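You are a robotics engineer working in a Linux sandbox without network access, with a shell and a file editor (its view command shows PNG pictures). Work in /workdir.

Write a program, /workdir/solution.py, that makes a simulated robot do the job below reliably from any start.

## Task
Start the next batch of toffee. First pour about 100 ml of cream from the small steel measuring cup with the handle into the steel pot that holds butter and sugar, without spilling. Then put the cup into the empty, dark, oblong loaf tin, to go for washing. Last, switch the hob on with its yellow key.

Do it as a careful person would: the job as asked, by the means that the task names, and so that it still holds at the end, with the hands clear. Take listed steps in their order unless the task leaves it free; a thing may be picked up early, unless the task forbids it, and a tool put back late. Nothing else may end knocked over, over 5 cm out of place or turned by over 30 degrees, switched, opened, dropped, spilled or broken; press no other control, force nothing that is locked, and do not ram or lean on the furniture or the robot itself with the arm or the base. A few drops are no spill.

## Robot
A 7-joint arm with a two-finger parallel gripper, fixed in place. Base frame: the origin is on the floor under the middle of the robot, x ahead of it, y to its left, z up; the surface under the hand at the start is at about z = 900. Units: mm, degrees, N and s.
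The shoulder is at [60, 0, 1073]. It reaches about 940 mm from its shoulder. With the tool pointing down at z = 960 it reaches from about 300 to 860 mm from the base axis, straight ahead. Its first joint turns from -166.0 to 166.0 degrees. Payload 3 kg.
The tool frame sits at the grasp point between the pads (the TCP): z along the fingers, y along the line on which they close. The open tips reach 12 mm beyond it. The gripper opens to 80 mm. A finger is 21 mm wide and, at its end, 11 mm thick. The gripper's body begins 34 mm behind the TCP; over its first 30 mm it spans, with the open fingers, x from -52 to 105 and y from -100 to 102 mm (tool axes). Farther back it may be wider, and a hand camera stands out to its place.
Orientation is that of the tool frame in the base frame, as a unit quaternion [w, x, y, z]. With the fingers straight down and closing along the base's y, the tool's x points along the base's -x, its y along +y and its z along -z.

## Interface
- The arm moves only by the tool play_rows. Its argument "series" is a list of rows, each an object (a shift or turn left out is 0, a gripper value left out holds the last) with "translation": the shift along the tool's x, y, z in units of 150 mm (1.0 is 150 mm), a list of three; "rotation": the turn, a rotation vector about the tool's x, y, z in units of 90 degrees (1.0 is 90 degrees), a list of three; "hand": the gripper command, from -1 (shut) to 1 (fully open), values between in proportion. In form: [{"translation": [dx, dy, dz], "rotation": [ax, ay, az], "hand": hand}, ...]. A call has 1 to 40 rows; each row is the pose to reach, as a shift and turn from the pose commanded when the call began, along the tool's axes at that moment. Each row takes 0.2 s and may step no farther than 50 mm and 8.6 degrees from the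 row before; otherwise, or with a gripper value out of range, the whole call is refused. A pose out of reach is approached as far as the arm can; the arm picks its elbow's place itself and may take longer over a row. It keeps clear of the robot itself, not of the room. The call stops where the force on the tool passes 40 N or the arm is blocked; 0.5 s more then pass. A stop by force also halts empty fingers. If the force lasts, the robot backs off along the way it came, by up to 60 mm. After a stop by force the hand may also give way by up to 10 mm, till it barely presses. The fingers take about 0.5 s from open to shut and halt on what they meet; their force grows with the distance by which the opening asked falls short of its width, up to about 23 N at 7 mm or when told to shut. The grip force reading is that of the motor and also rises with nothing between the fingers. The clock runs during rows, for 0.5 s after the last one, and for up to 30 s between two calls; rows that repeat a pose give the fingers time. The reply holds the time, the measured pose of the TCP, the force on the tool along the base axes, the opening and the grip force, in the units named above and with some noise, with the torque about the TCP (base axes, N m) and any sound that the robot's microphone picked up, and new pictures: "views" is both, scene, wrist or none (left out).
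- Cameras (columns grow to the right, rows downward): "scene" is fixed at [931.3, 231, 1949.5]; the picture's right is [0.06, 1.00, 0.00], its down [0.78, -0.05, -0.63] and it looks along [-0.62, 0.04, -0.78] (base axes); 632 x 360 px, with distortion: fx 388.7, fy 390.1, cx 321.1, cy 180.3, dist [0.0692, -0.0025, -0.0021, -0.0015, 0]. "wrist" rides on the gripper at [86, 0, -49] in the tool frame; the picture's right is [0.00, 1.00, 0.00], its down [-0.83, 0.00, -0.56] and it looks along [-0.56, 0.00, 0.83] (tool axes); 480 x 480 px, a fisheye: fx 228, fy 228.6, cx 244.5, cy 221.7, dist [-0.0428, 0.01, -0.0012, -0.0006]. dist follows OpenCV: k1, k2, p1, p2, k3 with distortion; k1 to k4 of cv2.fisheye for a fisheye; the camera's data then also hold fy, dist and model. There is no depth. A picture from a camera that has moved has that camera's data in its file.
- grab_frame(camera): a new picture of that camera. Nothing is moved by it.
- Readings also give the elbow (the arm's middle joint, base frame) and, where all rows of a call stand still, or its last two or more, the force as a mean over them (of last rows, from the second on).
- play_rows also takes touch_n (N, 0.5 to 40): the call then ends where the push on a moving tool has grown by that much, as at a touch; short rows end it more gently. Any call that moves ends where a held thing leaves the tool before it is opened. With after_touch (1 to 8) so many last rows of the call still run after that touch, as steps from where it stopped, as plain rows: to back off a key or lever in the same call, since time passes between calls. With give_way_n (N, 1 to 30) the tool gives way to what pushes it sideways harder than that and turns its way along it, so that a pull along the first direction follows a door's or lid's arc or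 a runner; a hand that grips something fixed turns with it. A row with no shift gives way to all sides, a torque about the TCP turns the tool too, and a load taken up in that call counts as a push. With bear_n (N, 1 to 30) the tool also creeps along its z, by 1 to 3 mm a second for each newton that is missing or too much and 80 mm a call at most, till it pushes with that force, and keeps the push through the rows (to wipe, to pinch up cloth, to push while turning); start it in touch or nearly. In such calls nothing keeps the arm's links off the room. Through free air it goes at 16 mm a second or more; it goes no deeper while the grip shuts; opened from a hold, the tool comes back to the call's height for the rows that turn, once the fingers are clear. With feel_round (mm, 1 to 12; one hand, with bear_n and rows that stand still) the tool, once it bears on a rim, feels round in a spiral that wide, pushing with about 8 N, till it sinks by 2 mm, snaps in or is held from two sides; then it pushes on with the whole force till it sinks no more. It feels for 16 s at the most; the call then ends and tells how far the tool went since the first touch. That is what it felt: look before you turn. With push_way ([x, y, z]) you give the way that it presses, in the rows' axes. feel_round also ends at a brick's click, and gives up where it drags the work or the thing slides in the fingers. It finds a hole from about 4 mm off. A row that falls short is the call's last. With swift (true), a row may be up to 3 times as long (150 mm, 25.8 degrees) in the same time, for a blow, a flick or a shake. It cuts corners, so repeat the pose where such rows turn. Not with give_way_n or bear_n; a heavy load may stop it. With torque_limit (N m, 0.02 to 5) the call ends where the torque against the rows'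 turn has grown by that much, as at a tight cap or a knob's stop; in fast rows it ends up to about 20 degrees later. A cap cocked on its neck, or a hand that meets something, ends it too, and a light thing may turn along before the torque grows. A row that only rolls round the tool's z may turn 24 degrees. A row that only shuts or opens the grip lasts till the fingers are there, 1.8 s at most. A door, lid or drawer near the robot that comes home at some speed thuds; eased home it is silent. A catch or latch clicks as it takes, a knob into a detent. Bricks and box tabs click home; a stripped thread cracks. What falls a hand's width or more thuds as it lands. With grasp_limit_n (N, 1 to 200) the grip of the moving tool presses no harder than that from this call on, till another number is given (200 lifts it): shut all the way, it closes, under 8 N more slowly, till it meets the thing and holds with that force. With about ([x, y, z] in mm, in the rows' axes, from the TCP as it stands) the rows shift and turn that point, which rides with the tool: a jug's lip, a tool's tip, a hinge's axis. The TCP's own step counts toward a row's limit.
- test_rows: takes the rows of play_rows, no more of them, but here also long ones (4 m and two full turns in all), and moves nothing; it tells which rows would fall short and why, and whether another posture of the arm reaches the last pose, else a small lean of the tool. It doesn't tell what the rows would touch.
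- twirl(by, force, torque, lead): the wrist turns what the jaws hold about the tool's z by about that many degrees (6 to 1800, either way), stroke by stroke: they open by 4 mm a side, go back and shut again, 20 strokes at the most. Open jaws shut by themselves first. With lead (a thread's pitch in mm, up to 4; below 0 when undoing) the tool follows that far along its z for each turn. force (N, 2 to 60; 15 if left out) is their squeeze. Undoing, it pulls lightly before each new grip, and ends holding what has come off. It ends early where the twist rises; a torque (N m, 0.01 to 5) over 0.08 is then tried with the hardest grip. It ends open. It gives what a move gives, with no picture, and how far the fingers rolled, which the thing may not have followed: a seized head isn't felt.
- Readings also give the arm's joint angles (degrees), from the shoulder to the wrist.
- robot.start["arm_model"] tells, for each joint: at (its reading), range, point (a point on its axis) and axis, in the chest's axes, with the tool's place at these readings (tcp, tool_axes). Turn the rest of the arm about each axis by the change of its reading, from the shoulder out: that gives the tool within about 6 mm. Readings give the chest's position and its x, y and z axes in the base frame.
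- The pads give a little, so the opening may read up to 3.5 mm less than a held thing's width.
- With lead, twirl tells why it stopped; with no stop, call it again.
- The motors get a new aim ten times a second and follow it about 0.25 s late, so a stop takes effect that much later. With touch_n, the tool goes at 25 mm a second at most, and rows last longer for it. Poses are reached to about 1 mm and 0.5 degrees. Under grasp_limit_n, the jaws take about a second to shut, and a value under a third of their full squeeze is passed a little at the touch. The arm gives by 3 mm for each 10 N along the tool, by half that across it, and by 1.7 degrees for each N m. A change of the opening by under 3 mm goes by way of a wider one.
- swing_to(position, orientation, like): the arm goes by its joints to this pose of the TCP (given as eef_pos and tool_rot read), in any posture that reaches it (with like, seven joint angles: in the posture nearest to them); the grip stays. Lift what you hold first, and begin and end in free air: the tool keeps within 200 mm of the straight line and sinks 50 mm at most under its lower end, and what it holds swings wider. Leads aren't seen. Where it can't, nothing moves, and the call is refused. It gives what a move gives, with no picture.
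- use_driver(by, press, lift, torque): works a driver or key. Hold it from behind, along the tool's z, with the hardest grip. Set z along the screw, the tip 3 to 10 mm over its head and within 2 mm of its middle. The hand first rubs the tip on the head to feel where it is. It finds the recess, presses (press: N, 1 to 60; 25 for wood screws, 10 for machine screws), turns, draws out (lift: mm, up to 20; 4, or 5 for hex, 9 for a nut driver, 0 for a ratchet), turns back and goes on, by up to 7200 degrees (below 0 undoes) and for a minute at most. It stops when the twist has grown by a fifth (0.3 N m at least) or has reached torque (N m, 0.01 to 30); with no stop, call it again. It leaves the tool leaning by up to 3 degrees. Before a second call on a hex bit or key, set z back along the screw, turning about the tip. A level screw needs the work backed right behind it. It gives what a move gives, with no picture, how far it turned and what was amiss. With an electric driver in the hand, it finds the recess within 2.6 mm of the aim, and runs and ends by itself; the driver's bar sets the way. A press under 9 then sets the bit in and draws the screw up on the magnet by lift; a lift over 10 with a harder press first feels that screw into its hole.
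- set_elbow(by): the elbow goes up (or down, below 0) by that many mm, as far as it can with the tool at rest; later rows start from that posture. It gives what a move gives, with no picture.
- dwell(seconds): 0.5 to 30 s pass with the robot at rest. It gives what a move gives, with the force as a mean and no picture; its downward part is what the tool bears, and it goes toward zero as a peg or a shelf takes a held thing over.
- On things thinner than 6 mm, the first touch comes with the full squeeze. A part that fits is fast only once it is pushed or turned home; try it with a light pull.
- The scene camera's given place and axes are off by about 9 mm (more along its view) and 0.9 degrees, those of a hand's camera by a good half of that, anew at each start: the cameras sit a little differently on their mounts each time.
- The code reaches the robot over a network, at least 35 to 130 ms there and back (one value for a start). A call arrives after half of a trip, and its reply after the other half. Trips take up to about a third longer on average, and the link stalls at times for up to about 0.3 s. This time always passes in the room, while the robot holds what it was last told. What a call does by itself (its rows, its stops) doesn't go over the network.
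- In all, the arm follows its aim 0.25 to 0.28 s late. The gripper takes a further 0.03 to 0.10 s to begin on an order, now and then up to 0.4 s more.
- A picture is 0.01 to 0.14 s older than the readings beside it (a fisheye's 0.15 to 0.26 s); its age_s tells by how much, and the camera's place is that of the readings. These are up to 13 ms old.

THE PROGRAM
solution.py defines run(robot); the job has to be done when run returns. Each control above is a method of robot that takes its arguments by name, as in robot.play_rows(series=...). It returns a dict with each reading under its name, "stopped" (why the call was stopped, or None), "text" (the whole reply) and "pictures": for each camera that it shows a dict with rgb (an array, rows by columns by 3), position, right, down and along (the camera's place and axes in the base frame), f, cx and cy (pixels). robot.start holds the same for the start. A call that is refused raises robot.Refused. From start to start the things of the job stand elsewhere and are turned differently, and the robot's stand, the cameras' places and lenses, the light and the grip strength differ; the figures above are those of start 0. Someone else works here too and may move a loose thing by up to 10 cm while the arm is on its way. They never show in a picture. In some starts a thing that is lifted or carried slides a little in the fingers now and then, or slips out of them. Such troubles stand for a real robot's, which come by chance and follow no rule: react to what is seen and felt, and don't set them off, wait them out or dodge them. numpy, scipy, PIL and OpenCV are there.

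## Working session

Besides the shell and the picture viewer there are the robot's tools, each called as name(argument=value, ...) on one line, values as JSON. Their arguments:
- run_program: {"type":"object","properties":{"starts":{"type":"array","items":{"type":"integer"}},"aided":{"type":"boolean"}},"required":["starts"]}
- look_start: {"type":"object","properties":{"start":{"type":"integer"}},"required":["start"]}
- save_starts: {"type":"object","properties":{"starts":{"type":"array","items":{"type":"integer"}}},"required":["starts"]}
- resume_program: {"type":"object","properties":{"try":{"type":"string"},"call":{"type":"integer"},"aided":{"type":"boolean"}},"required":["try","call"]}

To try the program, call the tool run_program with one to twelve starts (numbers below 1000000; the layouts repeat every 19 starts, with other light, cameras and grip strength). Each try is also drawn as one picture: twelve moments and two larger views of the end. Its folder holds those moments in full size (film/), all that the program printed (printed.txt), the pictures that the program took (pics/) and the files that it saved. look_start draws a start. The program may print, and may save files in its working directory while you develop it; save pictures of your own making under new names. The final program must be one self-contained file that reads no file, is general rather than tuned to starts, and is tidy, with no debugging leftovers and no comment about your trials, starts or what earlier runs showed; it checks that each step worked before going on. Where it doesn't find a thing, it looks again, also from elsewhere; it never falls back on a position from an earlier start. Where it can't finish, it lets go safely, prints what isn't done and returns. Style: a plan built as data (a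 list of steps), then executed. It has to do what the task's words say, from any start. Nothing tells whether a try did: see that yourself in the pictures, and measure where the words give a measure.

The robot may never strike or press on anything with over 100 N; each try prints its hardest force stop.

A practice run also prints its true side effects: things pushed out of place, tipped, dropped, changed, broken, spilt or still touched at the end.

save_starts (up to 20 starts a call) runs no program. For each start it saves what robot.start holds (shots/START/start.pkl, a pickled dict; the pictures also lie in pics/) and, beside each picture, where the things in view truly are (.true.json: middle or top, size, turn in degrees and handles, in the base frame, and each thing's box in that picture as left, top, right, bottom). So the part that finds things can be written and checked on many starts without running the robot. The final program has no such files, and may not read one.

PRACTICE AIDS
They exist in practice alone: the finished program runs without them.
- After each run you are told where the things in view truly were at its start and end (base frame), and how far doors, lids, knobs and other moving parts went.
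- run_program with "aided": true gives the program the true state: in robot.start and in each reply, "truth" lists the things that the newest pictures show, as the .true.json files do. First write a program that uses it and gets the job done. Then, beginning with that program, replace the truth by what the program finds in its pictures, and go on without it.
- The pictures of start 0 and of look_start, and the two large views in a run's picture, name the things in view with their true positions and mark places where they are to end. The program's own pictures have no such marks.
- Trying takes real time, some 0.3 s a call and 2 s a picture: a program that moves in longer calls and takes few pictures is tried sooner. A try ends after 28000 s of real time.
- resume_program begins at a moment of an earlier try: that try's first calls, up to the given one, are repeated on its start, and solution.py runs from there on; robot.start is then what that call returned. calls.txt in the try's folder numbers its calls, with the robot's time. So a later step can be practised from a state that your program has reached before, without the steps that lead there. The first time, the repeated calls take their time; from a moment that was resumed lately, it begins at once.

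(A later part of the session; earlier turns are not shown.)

run_program(starts=[124,125,126,127,128,129,130,131,132,133,134,135])

```text
start 124: the program ran to its end; ended at 277 s after 77 calls; force stops 0; side effects: none; picture: runs/034_start124/film.png
truly, at the start (base frame, mm): measuring cup middle [361.0, 308.0, 926.0], turned 173.0 degrees; steel pot middle [518.0, -209.0, 1040.0], turned -128.0 degrees; loaf tin middle [626.0, 387.0, 935.0], turned 40.0 degrees; hob power key middle [337.0, -313.0, 964.0], slid to -0.0 (shut 0.0, open 2.0); recipe sheet middle [619.0, -114.0, 1488.0]; butter piece middle [460.0, -162.0, 1066.0], turned -180.0 degrees; butter piece middle [469.0, -249.0, 1059.0], turned -168.0 degrees; butter piece middle [522.0, -197.0, 1058.0], turned -166.0 degrees; calculator clear key middle [763.0, -96.0, 1365.0], slid to -0.0 (shut 0.0, open 2.0); butter piece middle [530.0, -255.0, 1063.0], turned -162.0 degrees; flat spice scale middle [778.0, -145.0, 1342.0], turned -90.0 degrees; butter piece middle [548.0, -153.0, 1043.0], turned -176.0 degrees; calculator one key middle [786.0, -111.0, 1366.0], slid to -0.0 (shut 0.0, open 2.0); calculator middle [792.0, -162.0, 1361.0], turned -122.0 degrees; butter piece middle [573.0, -215.0, 1042.0], turned -170.0 degrees
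truly, at the end (base frame, mm): measuring cup middle [634.0, 405.0, 930.0], turned 51.0 degrees; steel pot middle [518.0, -209.0, 1040.0], turned -128.0 degrees; loaf tin middle [626.0, 387.0, 935.0], turned 40.0 degrees; hob power key middle [337.0, -313.0, 964.0], slid to -0.0 (shut 0.0, open 2.0); hob minus key middle [337.0, -227.0, 964.0], slid to -0.0 (shut 0.0, open 2.0); butter piece middle [460.0, -162.0, 1066.0], turned 180.0 degrees; hob plus key middle [337.0, -265.0, 964.0], slid to -0.0 (shut 0.0, open 2.0); butter piece middle [469.0, -249.0, 1059.0], turned -168.0 degrees; butter piece middle [522.0, -197.0, 1058.0], turned -166.0 degrees; butter piece middle [530.0, -255.0, 1063.0], turned -162.0 degrees; butter piece middle [548.0, -153.0, 1043.0], turned -176.0 degrees; induction hob middle [484.0, -209.0, 932.0], turned -90.0 degrees; butter piece middle [573.0, -215.0, 1042.0], turned -170.0 degrees; bench scale power key middle [350.0, -459.0, 939.0], slid to -0.0 (shut 0.0, open 2.0)
truly, parts that move: hob power key slides from 0 (shut) to 2 (open) mm: -0 at the start, -0 to 1.3 on the way, -0 at the end; calculator clear key slides from 0 (shut) to 2 (open) mm: -0 at the start, -0 to -0 on the way, -0 at the end; calculator one key slides from 0 (shut) to 2 (open) mm: -0 at the start, -0 to -0 on the way, -0 at the end; hob minus key slides from 0 (shut) to 2 (open) mm: -0 at the start, -0 to -0 on the way, -0 at the end; hob plus key slides from 0 (shut) to 2 (open) mm: -0 at the start, -0 to -0 on the way, -0 at the end; bench scale power key slides from 0 (shut) to 2 (open) mm: -0 at the start, -0 to -0 on the way, -0 at the end; cloth drawer slides from 0 (shut) to 400 (open) mm: 0 at the start, 0 to 0 on the way, 0 at the end; thermometer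 power key slides from 0 (shut) to 2 (open) mm: -0 at the start, -0 to -0 on the way, -0 at the end
poured about 101 ml of the 126 ml in the cup
came to the end of the plan

start 125: the program ran to its end; ended at 259 s after 72 calls; force stops 0; side effects: none; picture: runs/034_start125/film.png
truly, at the start (base frame, mm): measuring cup middle [365.0, 639.0, 926.0], turned -114.0 degrees; steel pot middle [620.0, 396.0, 1040.0], turned -83.0 degrees; loaf tin middle [148.0, 765.0, 935.0], turned -167.0 degrees; hob power key middle [565.0, 194.0, 964.0], slid to -0.0 (shut 0.0, open 2.0)
truly, at the end (base frame, mm): measuring cup middle [140.0, 773.0, 930.0], turned 24.0 degrees; steel pot middle [620.0, 396.0, 1040.0], turned -83.0 degrees; loaf tin middle [149.0, 764.0, 935.0], turned -167.0 degrees; hob power key middle [565.0, 194.0, 964.0], slid to -0.0 (shut 0.0, open 2.0); hob minus key middle [505.0, 255.0, 964.0], slid to -0.0 (shut 0.0, open 2.0); hob plus key middle [531.0, 228.0, 964.0], slid to -0.0 (shut 0.0, open 2.0); butter piece middle [546.0, 388.0, 1066.0], turned -135.0 degrees; butter piece middle [613.0, 333.0, 1059.0], turned -123.0 degrees; butter piece middle [614.0, 407.0, 1058.0], turned -121.0 degrees; butter piece middle [661.0, 371.0, 1063.0], turned -117.0 degrees; induction hob middle [596.0, 371.0, 932.0], turned -45.0 degrees; butter piece middle [601.0, 456.0, 1043.0], turned -131.0 degrees; butter piece middle [663.0, 430.0, 1042.0], turned -125.0 degrees; bench scale power key middle [678.0, 99.0, 939.0], slid to -0.0 (shut 0.0, open 2.0); bench scale middle [799.0, 123.0, 939.0], turned -45.0 degrees
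truly, parts that move: hob power key slides from 0 (shut) to 2 (open) mm: -0 at the start, -0 to 1.3 on the way, -0 at the end; hob minus key slides from 0 (shut) to 2 (open) mm: -0 at the start, -0 to -0 on the way, -0 at the end; hob plus key slides from 0 (shut) to 2 (open) mm: -0 at the start, -0 to -0 on the way, -0 at the end; bench scale power key slides from 0 (shut) to 2 (open) mm: -0 at the start, -0 to -0 on the way, -0 at the end; cloth drawer slides from 0 (shut) to 400 (open) mm: 0 at the start, 0 to 0 on the way, 0 at the end; thermometer power key slides from 0 (shut) to 2 (open) mm: -0 at the start, -0 to -0 on the way, -0 at the end
poured about 99 ml of the 122 ml in the cup
came to the end of the plan

start 126: the program ran to its end; ended at 317 s after 88 calls; force stops 0; side effects: none; picture: runs/034_start126/film.png
truly, at the start (base frame, mm): measuring cup middle [374.0, -248.0, 926.0], turned -13.0 degrees; steel pot middle [618.0, -509.0, 1040.0], turned -128.0 degrees; loaf tin middle [702.0, 161.0, 935.0], turned -154.0 degrees; hob power key middle [437.0, -613.0, 964.0], slid to -0.0 (shut 0.0, open 2.0)
truly, at the end (base frame, mm): measuring cup middle [693.0, 149.0, 930.0], turned -144.0 degrees; steel pot middle [618.0, -509.0, 1040.0], turned -128.0 degrees; loaf tin middle [702.0, 161.0, 935.0], turned -154.0 degrees; hob power key middle [437.0, -613.0, 964.0], slid to -0.0 (shut 0.0, open 2.0); butter piece middle [560.0, -462.0, 1066.0], turned 180.0 degrees; hob minus key middle [437.0, -527.0, 964.0], slid to -0.0 (shut 0.0, open 2.0); hob plus key middle [437.0, -565.0, 964.0], slid to -0.0 (shut 0.0, open 2.0); butter piece middle [569.0, -549.0, 1059.0], turned -168.0 degrees; butter piece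 middle [622.0, -497.0, 1058.0], turned -166.0 degrees; butter piece middle [630.0, -555.0, 1063.0], turned -162.0 degrees; induction hob middle [584.0, -509.0, 932.0], turned -90.0 degrees; bench scale power key middle [450.0, -759.0, 939.0], slid to -0.0 (shut 0.0, open 2.0)
truly, parts that move: hob power key slides from 0 (shut) to 2 (open) mm: -0 at the start, -0 to 1.3 on the way, -0 at the end; hob minus key slides from 0 (shut) to 2 (open) mm: -0 at the start, -0 to -0 on the way, -0 at the end; hob plus key slides from 0 (shut) to 2 (open) mm: -0 at the start, -0 to -0 on the way, -0 at the end; bench scale power key slides from 0 (shut) to 2 (open) mm: -0 at the start, -0 to -0 on the way, -0 at the end; calculator zero key slides from 0 (shut) to 2 (open) mm: -0 at the start, -0 to -0 on the way, -0 at the end; calculator three key slides from 0 (shut) to 2 (open) mm: -0 at the start, -0 to -0 on the way, -0 at the end; calculator clear key slides from 0 (shut) to 2 (open) mm: -0 at the start, -0 to -0 on the way, -0 at the end; calculator one key slides from 0 (shut) to 2 (open) mm: -0 at the start, -0 to -0 on the way, -0 at the end
poured about 102 ml of the 124 ml in the cup
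came to the end of the plan

start 127: the program ran to its end; ended at 268 s after 76 calls; force stops 0; side effects: none; picture: runs/034_start127/film.png
truly, at the start (base frame, mm): measuring cup middle [481.0, 525.0, 926.0], turned -111.0 degrees; steel pot middle [690.0, 325.0, 1040.0], turned -83.0 degrees; loaf tin middle [308.0, 757.0, 935.0], turned 44.0 degrees; hob power key middle [636.0, 123.0, 964.0], slid to -0.0 (shut 0.0, open 2.0); butter piece middle [616.0, 317.0, 1066.0], turned -135.0 degrees; butter piece middle [684.0, 262.0, 1059.0], turned -123.0 degrees; recipe sheet middle [695.0, 463.0, 1488.0]; hob minus key middle [575.0, 184.0, 964.0], slid to -0.0 (shut 0.0, open 2.0)
truly, at the end (base frame, mm): measuring cup middle [320.0, 766.0, 930.0], turned 42.0 degrees; steel pot middle [690.0, 325.0, 1040.0], turned -83.0 degrees; loaf tin middle [308.0, 757.0, 935.0], turned 44.0 degrees; hob power key middle [636.0, 123.0, 964.0], slid to -0.0 (shut 0.0, open 2.0); hob minus key middle [575.0, 184.0, 964.0], slid to -0.0 (shut 0.0, open 2.0); hob plus key middle [602.0, 157.0, 964.0], slid to -0.0 (shut 0.0, open 2.0); butter piece middle [616.0, 317.0, 1066.0], turned -135.0 degrees; butter piece middle [684.0, 262.0, 1059.0], turned -123.0 degrees; butter piece middle [685.0, 336.0, 1058.0], turned -121.0 degrees; muscovado sugar brick middle [663.0, 352.0, 996.0], turned -135.0 degrees; butter piece middle [731.0, 301.0, 1063.0], turned -117.0 degrees; muscovado sugar brick middle [718.0, 298.0, 996.0], turned -135.0 degrees; induction hob middle [666.0, 301.0, 932.0], turned -45.0 degrees; butter piece middle [672.0, 386.0, 1043.0], turned -131.0 degrees; butter piece middle [734.0, 360.0, 1042.0], turned -125.0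 degrees; bench scale power key middle [749.0, 29.0, 939.0], slid to -0.0 (shut 0.0, open 2.0)
truly, parts that move: hob power key slides from 0 (shut) to 2 (open) mm: -0 at the start, -0 to 1.4 on the way, -0 at the end; hob minus key slides from 0 (shut) to 2 (open) mm: -0 at the start, -0 to -0 on the way, -0 at the end; hob plus key slides from 0 (shut) to 2 (open) mm: -0 at the start, -0 to -0 on the way, -0 at the end; bench scale power key slides from 0 (shut) to 2 (open) mm: -0 at the start, -0 to -0 on the way, -0 at the end; spice scale tare key slides from 0 (shut) to 2 (open) mm: -0 at the start, -0 to -0 on the way, -0 at the end; calculator plus key slides from 0 (shut) to 2 (open) mm: -0 at the start, -0 to -0 on the way, -0 at the end; calculator equals key slides from 0 (shut) to 2 (open) mm: -0 at the start, -0 to -0 on the way, -0 at the end; calculator minus key slides from 0 (shut) to 2 (open) mm: -0 at the start, -0 to -0 on the way, -0 at the end
poured about 100 ml of the 124 ml in the cup
came to the end of the plan

start 128: the program ran to its end; ended at 270 s after 76 calls; force stops 0; side effects: none; picture: runs/034_start128/film.png
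truly, at the start (base frame, mm): measuring cup middle [353.0, 360.0, 926.0], turned 172.0 degrees; steel pot middle [690.0, 325.0, 1040.0], turned -83.0 degrees; loaf tin middle [327.0, 694.0, 935.0], turned -134.0 degrees; hob power key middle [636.0, 123.0, 964.0], slid to -0.0 (shut 0.0, open 2.0); recipe sheet middle [695.0, 463.0, 1488.0]
truly, at the end (base frame, mm): measuring cup middle [331.0, 709.0, 930.0], turned 51.0 degrees; steel pot middle [690.0, 325.0, 1040.0], turned -83.0 degrees; loaf tin middle [327.0, 694.0, 935.0], turned -134.0 degrees; hob power key middle [636.0, 123.0, 964.0], slid to -0.0 (shut 0.0, open 2.0); hob minus key middle [575.0, 184.0, 964.0], slid to -0.0 (shut 0.0, open 2.0); hob plus key middle [602.0, 157.0, 964.0], slid to -0.0 (shut 0.0, open 2.0); butter piece middle [616.0, 317.0, 1066.0], turned -135.0 degrees; butter piece middle [684.0, 262.0, 1059.0], turned -123.0 degrees; butter piece middle [685.0, 336.0, 1058.0], turned -121.0 degrees; butter piece middle [731.0, 301.0, 1063.0], turned -117.0 degrees; induction hob middle [666.0, 301.0, 932.0], turned -45.0 degrees; butter piece middle [672.0, 386.0, 1043.0], turned -131.0 degrees; butter piece middle [734.0, 360.0, 1042.0], turned -125.0 degrees; bench scale power key middle [749.0, 29.0, 939.0], slid to -0.0 (shut 0.0, open 2.0)
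truly, parts that move: hob power key slides from 0 (shut) to 2 (open) mm: -0 at the start, -0 to 1.4 on the way, -0 at the end; hob minus key slides from 0 (shut) to 2 (open) mm: -0 at the start, -0 to -0 on the way, -0 at the end; hob plus key slides from 0 (shut) to 2 (open) mm: -0 at the start, -0 to -0 on the way, -0 at the end; bench scale power key slides from 0 (shut) to 2 (open) mm: -0 at the start, -0 to -0 on the way, -0 at the end; spice scale tare key slides from 0 (shut) to 2 (open) mm: -0 at the start, -0 to -0 on the way, -0 at the end; calculator plus key slides from 0 (shut) to 2 (open) mm: -0 at the start, -0 to -0 on the way, -0 at the end; calculator equals key slides from 0 (shut) to 2 (open) mm: -0 at the start, -0 to -0 on the way, -0 at the end; calculator minus key slides from 0 (shut) to 2 (open) mm: -0 at the start, -0 to -0 on the way, -0 at the end
poured about 97 ml of the 125 ml in the cup
came to the end of the plan

start 129: the program ran to its end; ended at 105 s after 40 calls; force stops 0; side effects: spilled 23 ml or g; something was spilt; picture: runs/034_start129/film.png
truly, at the start (base frame, mm): measuring cup middle [524.0, 491.0, 926.0], turned 29.0 degrees; steel pot middle [690.0, 325.0, 1040.0], turned -83.0 degrees; loaf tin middle [246.0, 631.0, 935.0], turned -86.0 degrees; hob power key middle [636.0, 123.0, 964.0], slid to -0.0 (shut 0.0, open 2.0)
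truly, at the end (base frame, mm): measuring cup middle [671.0, 655.0, 926.0], turned 51.0 degrees; steel pot middle [690.0, 325.0, 1040.0], turned -83.0 degrees; loaf tin middle [246.0, 631.0, 935.0], turned -86.0 degrees; hob power key middle [636.0, 123.0, 964.0], slid to -0.0 (shut 0.0, open 2.0); probe thermometer middle [627.0, 682.0, 909.0], turned -33.0 degrees
truly, parts that move: hob power key slides from 0 (shut) to 2 (open) mm: -0 at the start, -0 to -0 on the way, -0 at the end; hob minus key slides from 0 (shut) to 2 (open) mm: -0 at the start, -0 to -0 on the way, -0 at the end; hob plus key slides from 0 (shut) to 2 (open) mm: -0 at the start, -0 to -0 on the way, -0 at the end; bench scale power key slides from 0 (shut) to 2 (open) mm: -0 at the start, -0 to -0 on the way, -0 at the end; spice scale tare key slides from 0 (shut) to 2 (open) mm: -0 at the start, -0 to -0 on the way, -0 at the end; calculator plus key slides from 0 (shut) to 2 (open) mm: -0 at the start, -0 to -0 on the way, -0 at the end; calculator equals key slides from 0 (shut) to 2 (open) mm: -0 at the start, -0 to -0 on the way, -0 at the end; calculator minus key slides from 0 (shut) to 2 (open) mm: -0 at the start, -0 to -0 on the way, -0 at the end
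could not pick up the cup: the cup slipped out of the fingers
could not pick up the cup: the arm finds no clear way
could not pick up the cup: the arm finds no clear way
not done: pick up the cup; pour the cream into the pot; put the cup into the tin; switch the hob on
not done cleanly: the cup was dropped on the way, and cream may have been spilt

start 130: the program ran to its end; ended at 268 s after 76 calls; force stops 0; side effects: none; picture: runs/034_start130/film.png
truly, at the start (base frame, mm): measuring cup middle [259.0, 426.0, 926.0], turned -65.0 degrees; steel pot middle [620.0, 396.0, 1040.0], turned -83.0 degrees; loaf tin middle [260.0, 876.0, 935.0], turned 9.0 degrees; hob power key middle [565.0, 194.0, 964.0], slid to -0.0 (shut 0.0, open 2.0)
truly, at the end (base frame, mm): measuring cup middle [256.0, 885.0, 930.0], turned 8.0 degrees; steel pot middle [620.0, 396.0, 1040.0], turned -83.0 degrees; loaf tin middle [259.0, 876.0, 935.0], turned 9.0 degrees; hob power key middle [565.0, 194.0, 964.0], slid to -0.0 (shut 0.0, open 2.0); hob minus key middle [505.0, 255.0, 964.0], slid to -0.0 (shut 0.0, open 2.0); hob plus key middle [531.0, 228.0, 964.0], slid to -0.0 (shut 0.0, open 2.0); butter piece middle [546.0, 388.0, 1066.0], turned -135.0 degrees; butter piece middle [614.0, 407.0, 1058.0], turned -121.0 degrees; butter piece middle [661.0, 371.0, 1063.0], turned -117.0 degrees; induction hob middle [596.0, 371.0, 932.0], turned -45.0 degrees; butter piece middle [601.0, 456.0, 1043.0], turned -131.0 degrees; butter piece middle [663.0, 430.0, 1042.0], turned -125.0 degrees; bench scale power key middle [678.0, 99.0, 939.0], slid to -0.0 (shut 0.0, open 2.0); bench scale middle [799.0, 123.0, 939.0], turned -45.0 degrees
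truly, parts that move: hob power key slides from 0 (shut) to 2 (open) mm: -0 at the start, -0 to 1.2 on the way, -0 at the end; hob minus key slides from 0 (shut) to 2 (open) mm: -0 at the start, -0 to -0 on the way, -0 at the end; hob plus key slides from 0 (shut) to 2 (open) mm: -0 at the start, -0 to -0 on the way, -0 at the end; bench scale power key slides from 0 (shut) to 2 (open) mm: -0 at the start, -0 to -0 on the way, -0 at the end; spice scale tare key slides from 0 (shut) to 2 (open) mm: -0 at the start, -0 to -0 on the way, -0 at the end; calculator plus key slides from 0 (shut) to 2 (open) mm: -0 at the start, -0 to -0 on the way, -0 at the end; calculator equals key slides from 0 (shut) to 2 (open) mm: -0 at the start, -0 to -0 on the way, -0 at the end; calculator minus key slides from 0 (shut) to 2 (open) mm: -0 at the start, -0 to -0 on the way, -0 at the end
poured about 99 ml of the 120 ml in the cup
came to the end of the plan

start 131: the program ran to its end; ended at 266 s after 74 calls; force stops 0; side effects: none; picture: runs/034_start131/film.png
truly, at the start (base frame, mm): measuring cup middle [441.0, 701.0, 926.0], turned 78.0 degrees; steel pot middle [655.0, 431.0, 1040.0], turned -83.0 degrees; loaf tin middle [24.0, 769.0, 935.0], turned 20.0 degrees
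truly, at the end (base frame, mm): measuring cup middle [44.0, 768.0, 930.0], turned 7.0 degrees; steel pot middle [655.0, 431.0, 1040.0], turned -83.0 degrees; loaf tin middle [24.0, 769.0, 935.0], turned 20.0 degrees; hob power key middle [601.0, 229.0, 964.0], slid to -0.0 (shut 0.0, open 2.0); hob minus key middle [540.0, 290.0, 964.0], slid to -0.0 (shut 0.0, open 2.0); hob plus key middle [567.0, 263.0, 964.0], slid to -0.0 (shut 0.0, open 2.0); butter piece middle [581.0, 423.0, 1066.0], turned -135.0 degrees; butter piece middle [649.0, 368.0, 1059.0], turned -123.0 degrees; butter piece middle [649.0, 442.0, 1058.0], turned -121.0 degrees; butter piece middle [696.0, 407.0, 1063.0], turned -117.0 degrees; induction hob middle [631.0, 407.0, 932.0], turned -45.0 degrees; butter piece middle [637.0, 492.0, 1043.0], turned -131.0 degrees; butter piece middle [698.0, 466.0, 1042.0], turned -125.0 degrees; bench scale power key middle [713.0, 135.0, 939.0], slid to -0.0 (shut 0.0, open 2.0); bench scale middle [835.0, 159.0, 939.0], turned -45.0 degrees
truly, parts that move: hob minus key slides from 0 (shut) to 2 (open) mm: -0 at the start, -0 to -0 on the way, -0 at the end; hob plus key slides from 0 (shut) to 2 (open) mm: -0 at the start, -0 to -0 on the way, -0 at the end; hob power key slides from 0 (shut) to 2 (open) mm: -0 at the start, -0 to 1.5 on the way, -0 at the end; bench scale power key slides from 0 (shut) to 2 (open) mm: -0 at the start, -0 to -0 on the way, -0 at the end; calculator plus key slides from 0 (shut) to 2 (open) mm: -0 at the start, -0 to -0 on the way, -0 at the end; calculator equals key slides from 0 (shut) to 2 (open) mm: -0 at the start, -0 to -0 on the way, -0 at the end; calculator minus key slides from 0 (shut) to 2 (open) mm: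 -0 at the start, -0 to -0 on the way, -0 at the end; calculator zero key slides from 0 (shut) to 2 (open) mm: -0 at the start, -0 to -0 on the way, -0 at the end
poured about 101 ml of the 128 ml in the cup
came to the end of the plan

start 132: the program ran to its end; ended at 283 s after 80 calls; force stops 0; side effects: none; picture: runs/034_start132/film.png
truly, at the start (base frame, mm): measuring cup middle [309.0, 375.0, 926.0], turned 40.0 degrees; steel pot middle [620.0, 325.0, 1040.0], turned -83.0 degrees; loaf tin middle [50.0, 590.0, 935.0], turned 47.0 degrees; hob power key middle [565.0, 123.0, 964.0], slid to -0.0 (shut 0.0, open 2.0); recipe sheet middle [624.0, 463.0, 1488.0]
truly, at the end (base frame, mm): measuring cup middle [69.0, 595.0, 930.0], turned 35.0 degrees; steel pot middle [620.0, 325.0, 1040.0], turned -83.0 degrees; loaf tin middle [50.0, 590.0, 935.0], turned 47.0 degrees; hob power key middle [565.0, 123.0, 964.0], slid to -0.0 (shut 0.0, open 2.0); hob minus key middle [505.0, 184.0, 964.0], slid to -0.0 (shut 0.0, open 2.0); hob plus key middle [531.0, 157.0, 964.0], slid to -0.0 (shut 0.0, open 2.0); butter piece middle [546.0, 317.0, 1066.0], turned -135.0 degrees; butter piece middle [613.0, 262.0, 1059.0], turned -123.0 degrees; butter piece middle [614.0, 336.0, 1058.0], turned -121.0 degrees; butter piece middle [661.0, 301.0, 1063.0], turned -117.0 degrees; muscovado sugar brick middle [647.0, 298.0, 996.0], turned -135.0 degrees; induction hob middle [596.0, 301.0, 932.0], turned -45.0 degrees; butter piece middle [601.0, 386.0, 1043.0], turned -131.0 degrees; butter piece middle [663.0, 360.0, 1042.0], turned -125.0 degrees; bench scale power key middle [678.0, 29.0, 939.0], slid to -0.0 (shut 0.0,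 open 2.0); bench scale middle [799.0, 53.0, 939.0], turned -45.0 degrees
truly, parts that move: hob power key slides from 0 (shut) to 2 (open) mm: -0 at the start, -0 to 1.4 on the way, -0 at the end; hob minus key slides from 0 (shut) to 2 (open) mm: -0 at the start, -0 to -0 on the way, -0 at the end; hob plus key slides from 0 (shut) to 2 (open) mm: -0 at the start, -0 to -0 on the way, -0 at the end; bench scale power key slides from 0 (shut) to 2 (open) mm: -0 at the start, -0 to -0 on the way, -0 at the end; spice scale tare key slides from 0 (shut) to 2 (open) mm: -0 at the start, -0 to -0 on the way, -0 at the end; calculator minus key slides from 0 (shut) to 2 (open) mm: -0 at the start, -0 to -0 on the way, -0 at the end; calculator times key slides from 0 (shut) to 2 (open) mm: -0 at the start, -0 to -0 on the way, -0 at the end; cloth drawer slides from 0 (shut) to 400 (open) mm: 0 at the start, 0 to 0 on the way, 0 at the end
poured about 98 ml of the 125 ml in the cup
came to the end of the plan

start 133: the program ran to its end; ended at 265 s after 76 calls; force stops 0; side effects: none; picture: runs/034_start133/film.png
truly, at the start (base frame, mm): measuring cup middle [336.0, 449.0, 926.0], turned 142.0 degrees; steel pot middle [620.0, 325.0, 1040.0], turned -83.0 degrees; loaf tin middle [51.0, 621.0, 935.0], turned -28.0 degrees; hob power key middle [565.0, 123.0, 964.0], slid to -0.0 (shut 0.0, open 2.0); recipe sheet middle [624.0, 463.0, 1488.0]; butter piece middle [546.0, 317.0, 1066.0], turned -135.0 degrees; butter piece middle [613.0, 262.0, 1059.0], turned -123.0 degrees; butter piece middle [614.0, 336.0, 1058.0], turned -121.0 degrees; butter piece middle [661.0, 301.0, 1063.0], turned -117.0 degrees; hob plus key middle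 [531.0, 157.0, 964.0], slid to -0.0 (shut 0.0, open 2.0); hob minus key middle [505.0, 184.0, 964.0], slid to -0.0 (shut 0.0, open 2.0); butter piece middle [601.0, 386.0, 1043.0], turned -131.0 degrees; butter piece middle [663.0, 360.0, 1042.0], turned -125.0 degrees; muscovado sugar brick middle [647.0, 298.0, 996.0], turned -135.0 degrees
truly, at the end (base frame, mm): measuring cup middle [61.0, 626.0, 930.0], turned 142.0 degrees; steel pot middle [620.0, 325.0, 1040.0], turned -83.0 degrees; loaf tin middle [51.0, 621.0, 935.0], turned -28.0 degrees; hob power key middle [565.0, 123.0, 964.0], slid to -0.0 (shut 0.0, open 2.0); hob minus key middle [505.0, 184.0, 964.0], slid to -0.0 (shut 0.0, open 2.0); hob plus key middle [531.0, 157.0, 964.0], slid to -0.0 (shut 0.0, open 2.0); butter piece middle [546.0, 317.0, 1066.0], turned -135.0 degrees; butter piece middle [613.0, 262.0, 1059.0], turned -123.0 degrees; butter piece middle [614.0, 336.0, 1058.0], turned -121.0 degrees; butter piece middle [661.0, 301.0, 1063.0], turned -117.0 degrees; induction hob middle [596.0, 301.0, 932.0], turned -45.0 degrees; butter piece middle [663.0, 360.0, 1042.0], turned -125.0 degrees; bench scale power key middle [678.0, 29.0, 939.0], slid to -0.0 (shut 0.0, open 2.0); bench scale middle [799.0, 53.0, 939.0], turned -45.0 degrees
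truly, parts that move: hob power key slides from 0 (shut) to 2 (open) mm: -0 at the start, -0 to 1.3 on the way, -0 at the end; hob plus key slides from 0 (shut) to 2 (open) mm: -0 at the start, -0 to -0 on the way, -0 at the end; hob minus key slides from 0 (shut) to 2 (open) mm: -0 at the start, -0 to -0 on the way, -0 at the end; bench scale power key slides from 0 (shut) to 2 (open) mm: -0 at the start, -0 to -0 on the way, -0 at the end; bench scale tare key slides from 0 (shut) to 2 (open) mm: -0 at the start, -0 to -0 on the way, -0 at the end; calculator equals key slides from 0 (shut) to 2 (open) mm: -0 at the start, -0 to -0 on the way, -0 at the end; calculator clear key slides from 0 (shut) to 2 (open) mm: -0 at the start, -0 to -0 on the way, -0 at the end; thermometer power key slides from 0 (shut) to 2 (open) mm: -0 at the start, -0 to -0 on the way, -0 at the end
poured about 98 ml of the 126 ml in the cup
came to the end of the plan

start 134: the program ran to its end; ended at 310 s after 88 calls; force stops 0; side effects: none; picture: runs/034_start134/film.png
truly, at the start (base frame, mm): measuring cup middle [302.0, 477.0, 926.0], turned 43.0 degrees; steel pot middle [691.0, 396.0, 1040.0], turned -83.0 degrees; loaf tin middle [269.0, 838.0, 935.0], turned -68.0 degrees; hob power key middle [636.0, 194.0, 964.0], slid to -0.0 (shut 0.0, open 2.0)
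truly, at the end (base frame, mm): measuring cup middle [281.0, 835.0, 930.0], turned -68.0 degrees; steel pot middle [691.0, 396.0, 1040.0], turned -83.0 degrees; loaf tin middle [269.0, 838.0, 935.0], turned -68.0 degrees; hob power key middle [636.0, 194.0, 964.0], slid to -0.0 (shut 0.0, open 2.0); hob minus key middle [575.0, 255.0, 964.0], slid to -0.0 (shut 0.0, open 2.0); hob plus key middle [602.0, 228.0, 964.0], slid to -0.0 (shut 0.0, open 2.0); butter piece middle [616.0, 388.0, 1066.0], turned -135.0 degrees; butter piece middle [684.0, 333.0, 1059.0], turned -123.0 degrees; butter piece middle [685.0, 407.0, 1058.0], turned -121.0 degrees; butter piece middle [732.0, 371.0, 1063.0], turned -117.0 degrees; muscovado sugar brick middle [663.0, 423.0, 996.0], turned -135.0 degrees; muscovado sugar brick middle [718.0, 368.0, 996.0], turned -135.0 degrees; induction hob middle [666.0, 371.0, 932.0], turned -45.0 degrees; butter piece middle [672.0, 456.0, 1043.0], turned -131.0 degrees; butter piece middle [734.0, 430.0, 1042.0], turned -125.0 degrees; bench scale power key middle [749.0, 99.0, 939.0], slid to -0.0 (shut 0.0, open 2.0)
truly, parts that move: hob power key slides from 0 (shut) to 2 (open) mm: -0 at the start, -0 to 1.3 on the way, -0 at the end; hob minus key slides from 0 (shut) to 2 (open) mm: -0 at the start, -0 to -0 on the way, -0 at the end; hob plus key slides from 0 (shut) to 2 (open) mm: -0 at the start, -0 to -0 on the way, -0 at the end; bench scale power key slides from 0 (shut) to 2 (open) mm: -0 at the start, -0 to -0 on the way, -0 at the end; cloth drawer slides from 0 (shut) to 400 (open) mm: 0 at the start, 0 to 0 on the way, 0 at the end; thermometer power key slides from 0 (shut) to 2 (open) mm: -0 at the start, -0 to -0 on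 the way, -0 at the end
poured about 99 ml of the 123 ml in the cup
came to the end of the plan

start 135: the program ran to its end; ended at 258 s after 74 calls; force stops 0; side effects: none; picture: runs/034_start135/film.png
truly, at the start (base frame, mm): measuring cup middle [392.0, 535.0, 926.0], turned -48.0 degrees; steel pot middle [620.0, 325.0, 1040.0], turned -83.0 degrees; loaf tin middle [243.0, 704.0, 935.0], turned 60.0 degrees; hob power key middle [565.0, 123.0, 964.0], slid to -0.0 (shut 0.0, open 2.0)
truly, at the end (base frame, mm): measuring cup middle [233.0, 691.0, 930.0], turned -122.0 degrees; steel pot middle [620.0, 325.0, 1040.0], turned -83.0 degrees; loaf tin middle [243.0, 704.0, 935.0], turned 60.0 degrees; hob power key middle [565.0, 123.0, 964.0], slid to -0.0 (shut 0.0, open 2.0); hob minus key middle [505.0, 184.0, 964.0], slid to -0.0 (shut 0.0, open 2.0); hob plus key middle [531.0, 157.0, 964.0], slid to -0.0 (shut 0.0, open 2.0); butter piece middle [546.0, 317.0, 1066.0], turned -135.0 degrees; butter piece middle [613.0, 262.0, 1059.0], turned -123.0 degrees; butter piece middle [614.0, 336.0, 1058.0], turned -121.0 degrees; butter piece middle [661.0, 301.0, 1063.0], turned -117.0 degrees; induction hob middle [596.0, 301.0, 932.0], turned -45.0 degrees; butter piece middle [601.0, 386.0, 1043.0], turned -131.0 degrees; butter piece middle [663.0, 360.0, 1042.0], turned -125.0 degrees; bench scale power key middle [678.0, 29.0, 939.0], slid to -0.0 (shut 0.0, open 2.0); bench scale middle [799.0, 53.0, 939.0], turned -45.0 degrees
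truly, parts that move: hob power key slides from 0 (shut) to 2 (open) mm: -0 at the start, -0 to 1.4 on the way, -0 at the end; hob minus key slides from 0 (shut) to 2 (open) mm: -0 at the start, -0 to -0 on the way, -0 at the end; hob plus key slides from 0 (shut) to 2 (open) mm: -0 at the start, -0 to -0 on the way, -0 at the end; bench scale power key slides from 0 (shut) to 2 (open) mm: -0 at the start, -0 to -0 on the way, -0 at the end; spice scale tare key slides from 0 (shut) to 2 (open) mm: -0 at the start, -0 to -0 on the way, -0 at the end; calculator plus key slides from 0 (shut) to 2 (open) mm: -0 at the start, -0 to -0 on the way, -0 at the end; calculator equals key slides from 0 (shut) to 2 (open) mm: -0 at the start, -0 to -0 on the way, -0 at the end; calculator minus key slides from 0 (shut) to 2 (open) mm: -0 at the start, -0 to -0 on the way, -0 at the end
poured about 101 ml of the 123 ml in the cup
came to the end of the plan
```

View /workdir/runs/034_start129/film.png

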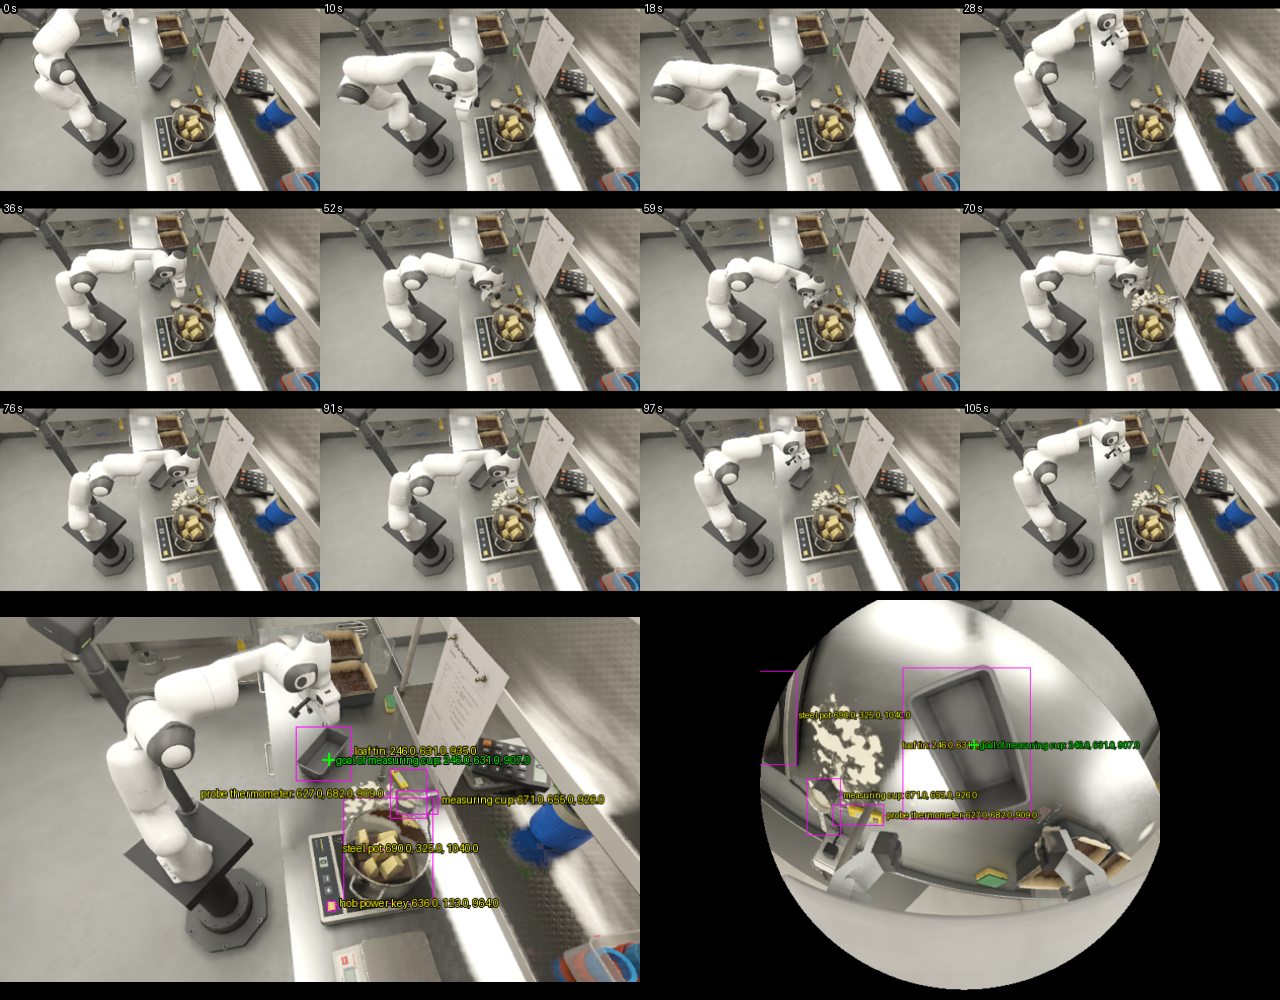

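```bash
cd /workdir && cat runs/034_start129/calls.txt | cut -c1-220; ls runs/034_start129 runs/034_start129/pics runs/034_start129/film
```

```text
1 1.4 s play_rows
2 2.3 s play_rows
3 4.0 s grab_frame
4 9.7 s play_rows
5 10.6 s play_rows
6 13.2 s play_rows
7 14.1 s play_rows
8 17.6 s play_rows
9 18.5 s play_rows
10 22.2 s play_rows
11 23.1 s play_rows
12 27.6 s play_rows
13 28.4 s play_rows
14 31.6 s play_rows
15 32.5 s play_rows
16 36.0 s play_rows
17 36.9 s play_rows
18 45.5 s play_rows
19 47.5 s play_rows
20 48.4 s play_rows
21 52.1 s play_rows
22 55.3 s play_rows
23 58.8 s play_rows
24 60.4 s play_rows
25 61.3 s play_rows
26 64.7 s play_rows
27 67.7 s play_rows
28 69.4 s play_rows
29 70.2 s play_rows
30 72.7 s play_rows
31 75.9 s play_rows
32 76.8 s play_rows
33 85.0 s play_rows
34 86.5 s play_rows
35 87.3 s play_rows
36 91.2 s play_rows
37 92.0 s play_rows
38 95.9 s play_rows
39 96.7 s play_rows
40 105.0 s play_rows
runs/034_start129:
calls.txt
film
film.png
pics
printed.txt
solution.py

runs/034_start129/film:
00_0s.png
01_10s.png
02_18s.png
03_28s.png
04_36s.png
05_52s.png
06_59s.png
07_70s.png
08_76s.png
09_91s.png
10_97s.png
11_105s.png

runs/034_start129/pics:
000_scene.json
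000_scene.png
000_wrist.json
000_wrist.png
002_wrist.json
002_wrist.png
003_scene.json
003_scene.png
006_wrist.json
006_wrist.png
008_wrist.json
008_wrist.png
011_wrist.json
011_wrist.png
013_wrist.json
013_wrist.png
016_wrist.json
016_wrist.png
019_wrist.json
019_wrist.png
022_wrist.json
022_wrist.png
026_wrist.json
026_wrist.png
033_wrist.json
033_wrist.png
038_wrist.json
038_wrist.png
043_wrist.json
043_wrist.png
047_wrist.json
047_wrist.png
050_wrist.json
050_wrist.png
052_wrist.json
052_wrist.png
```

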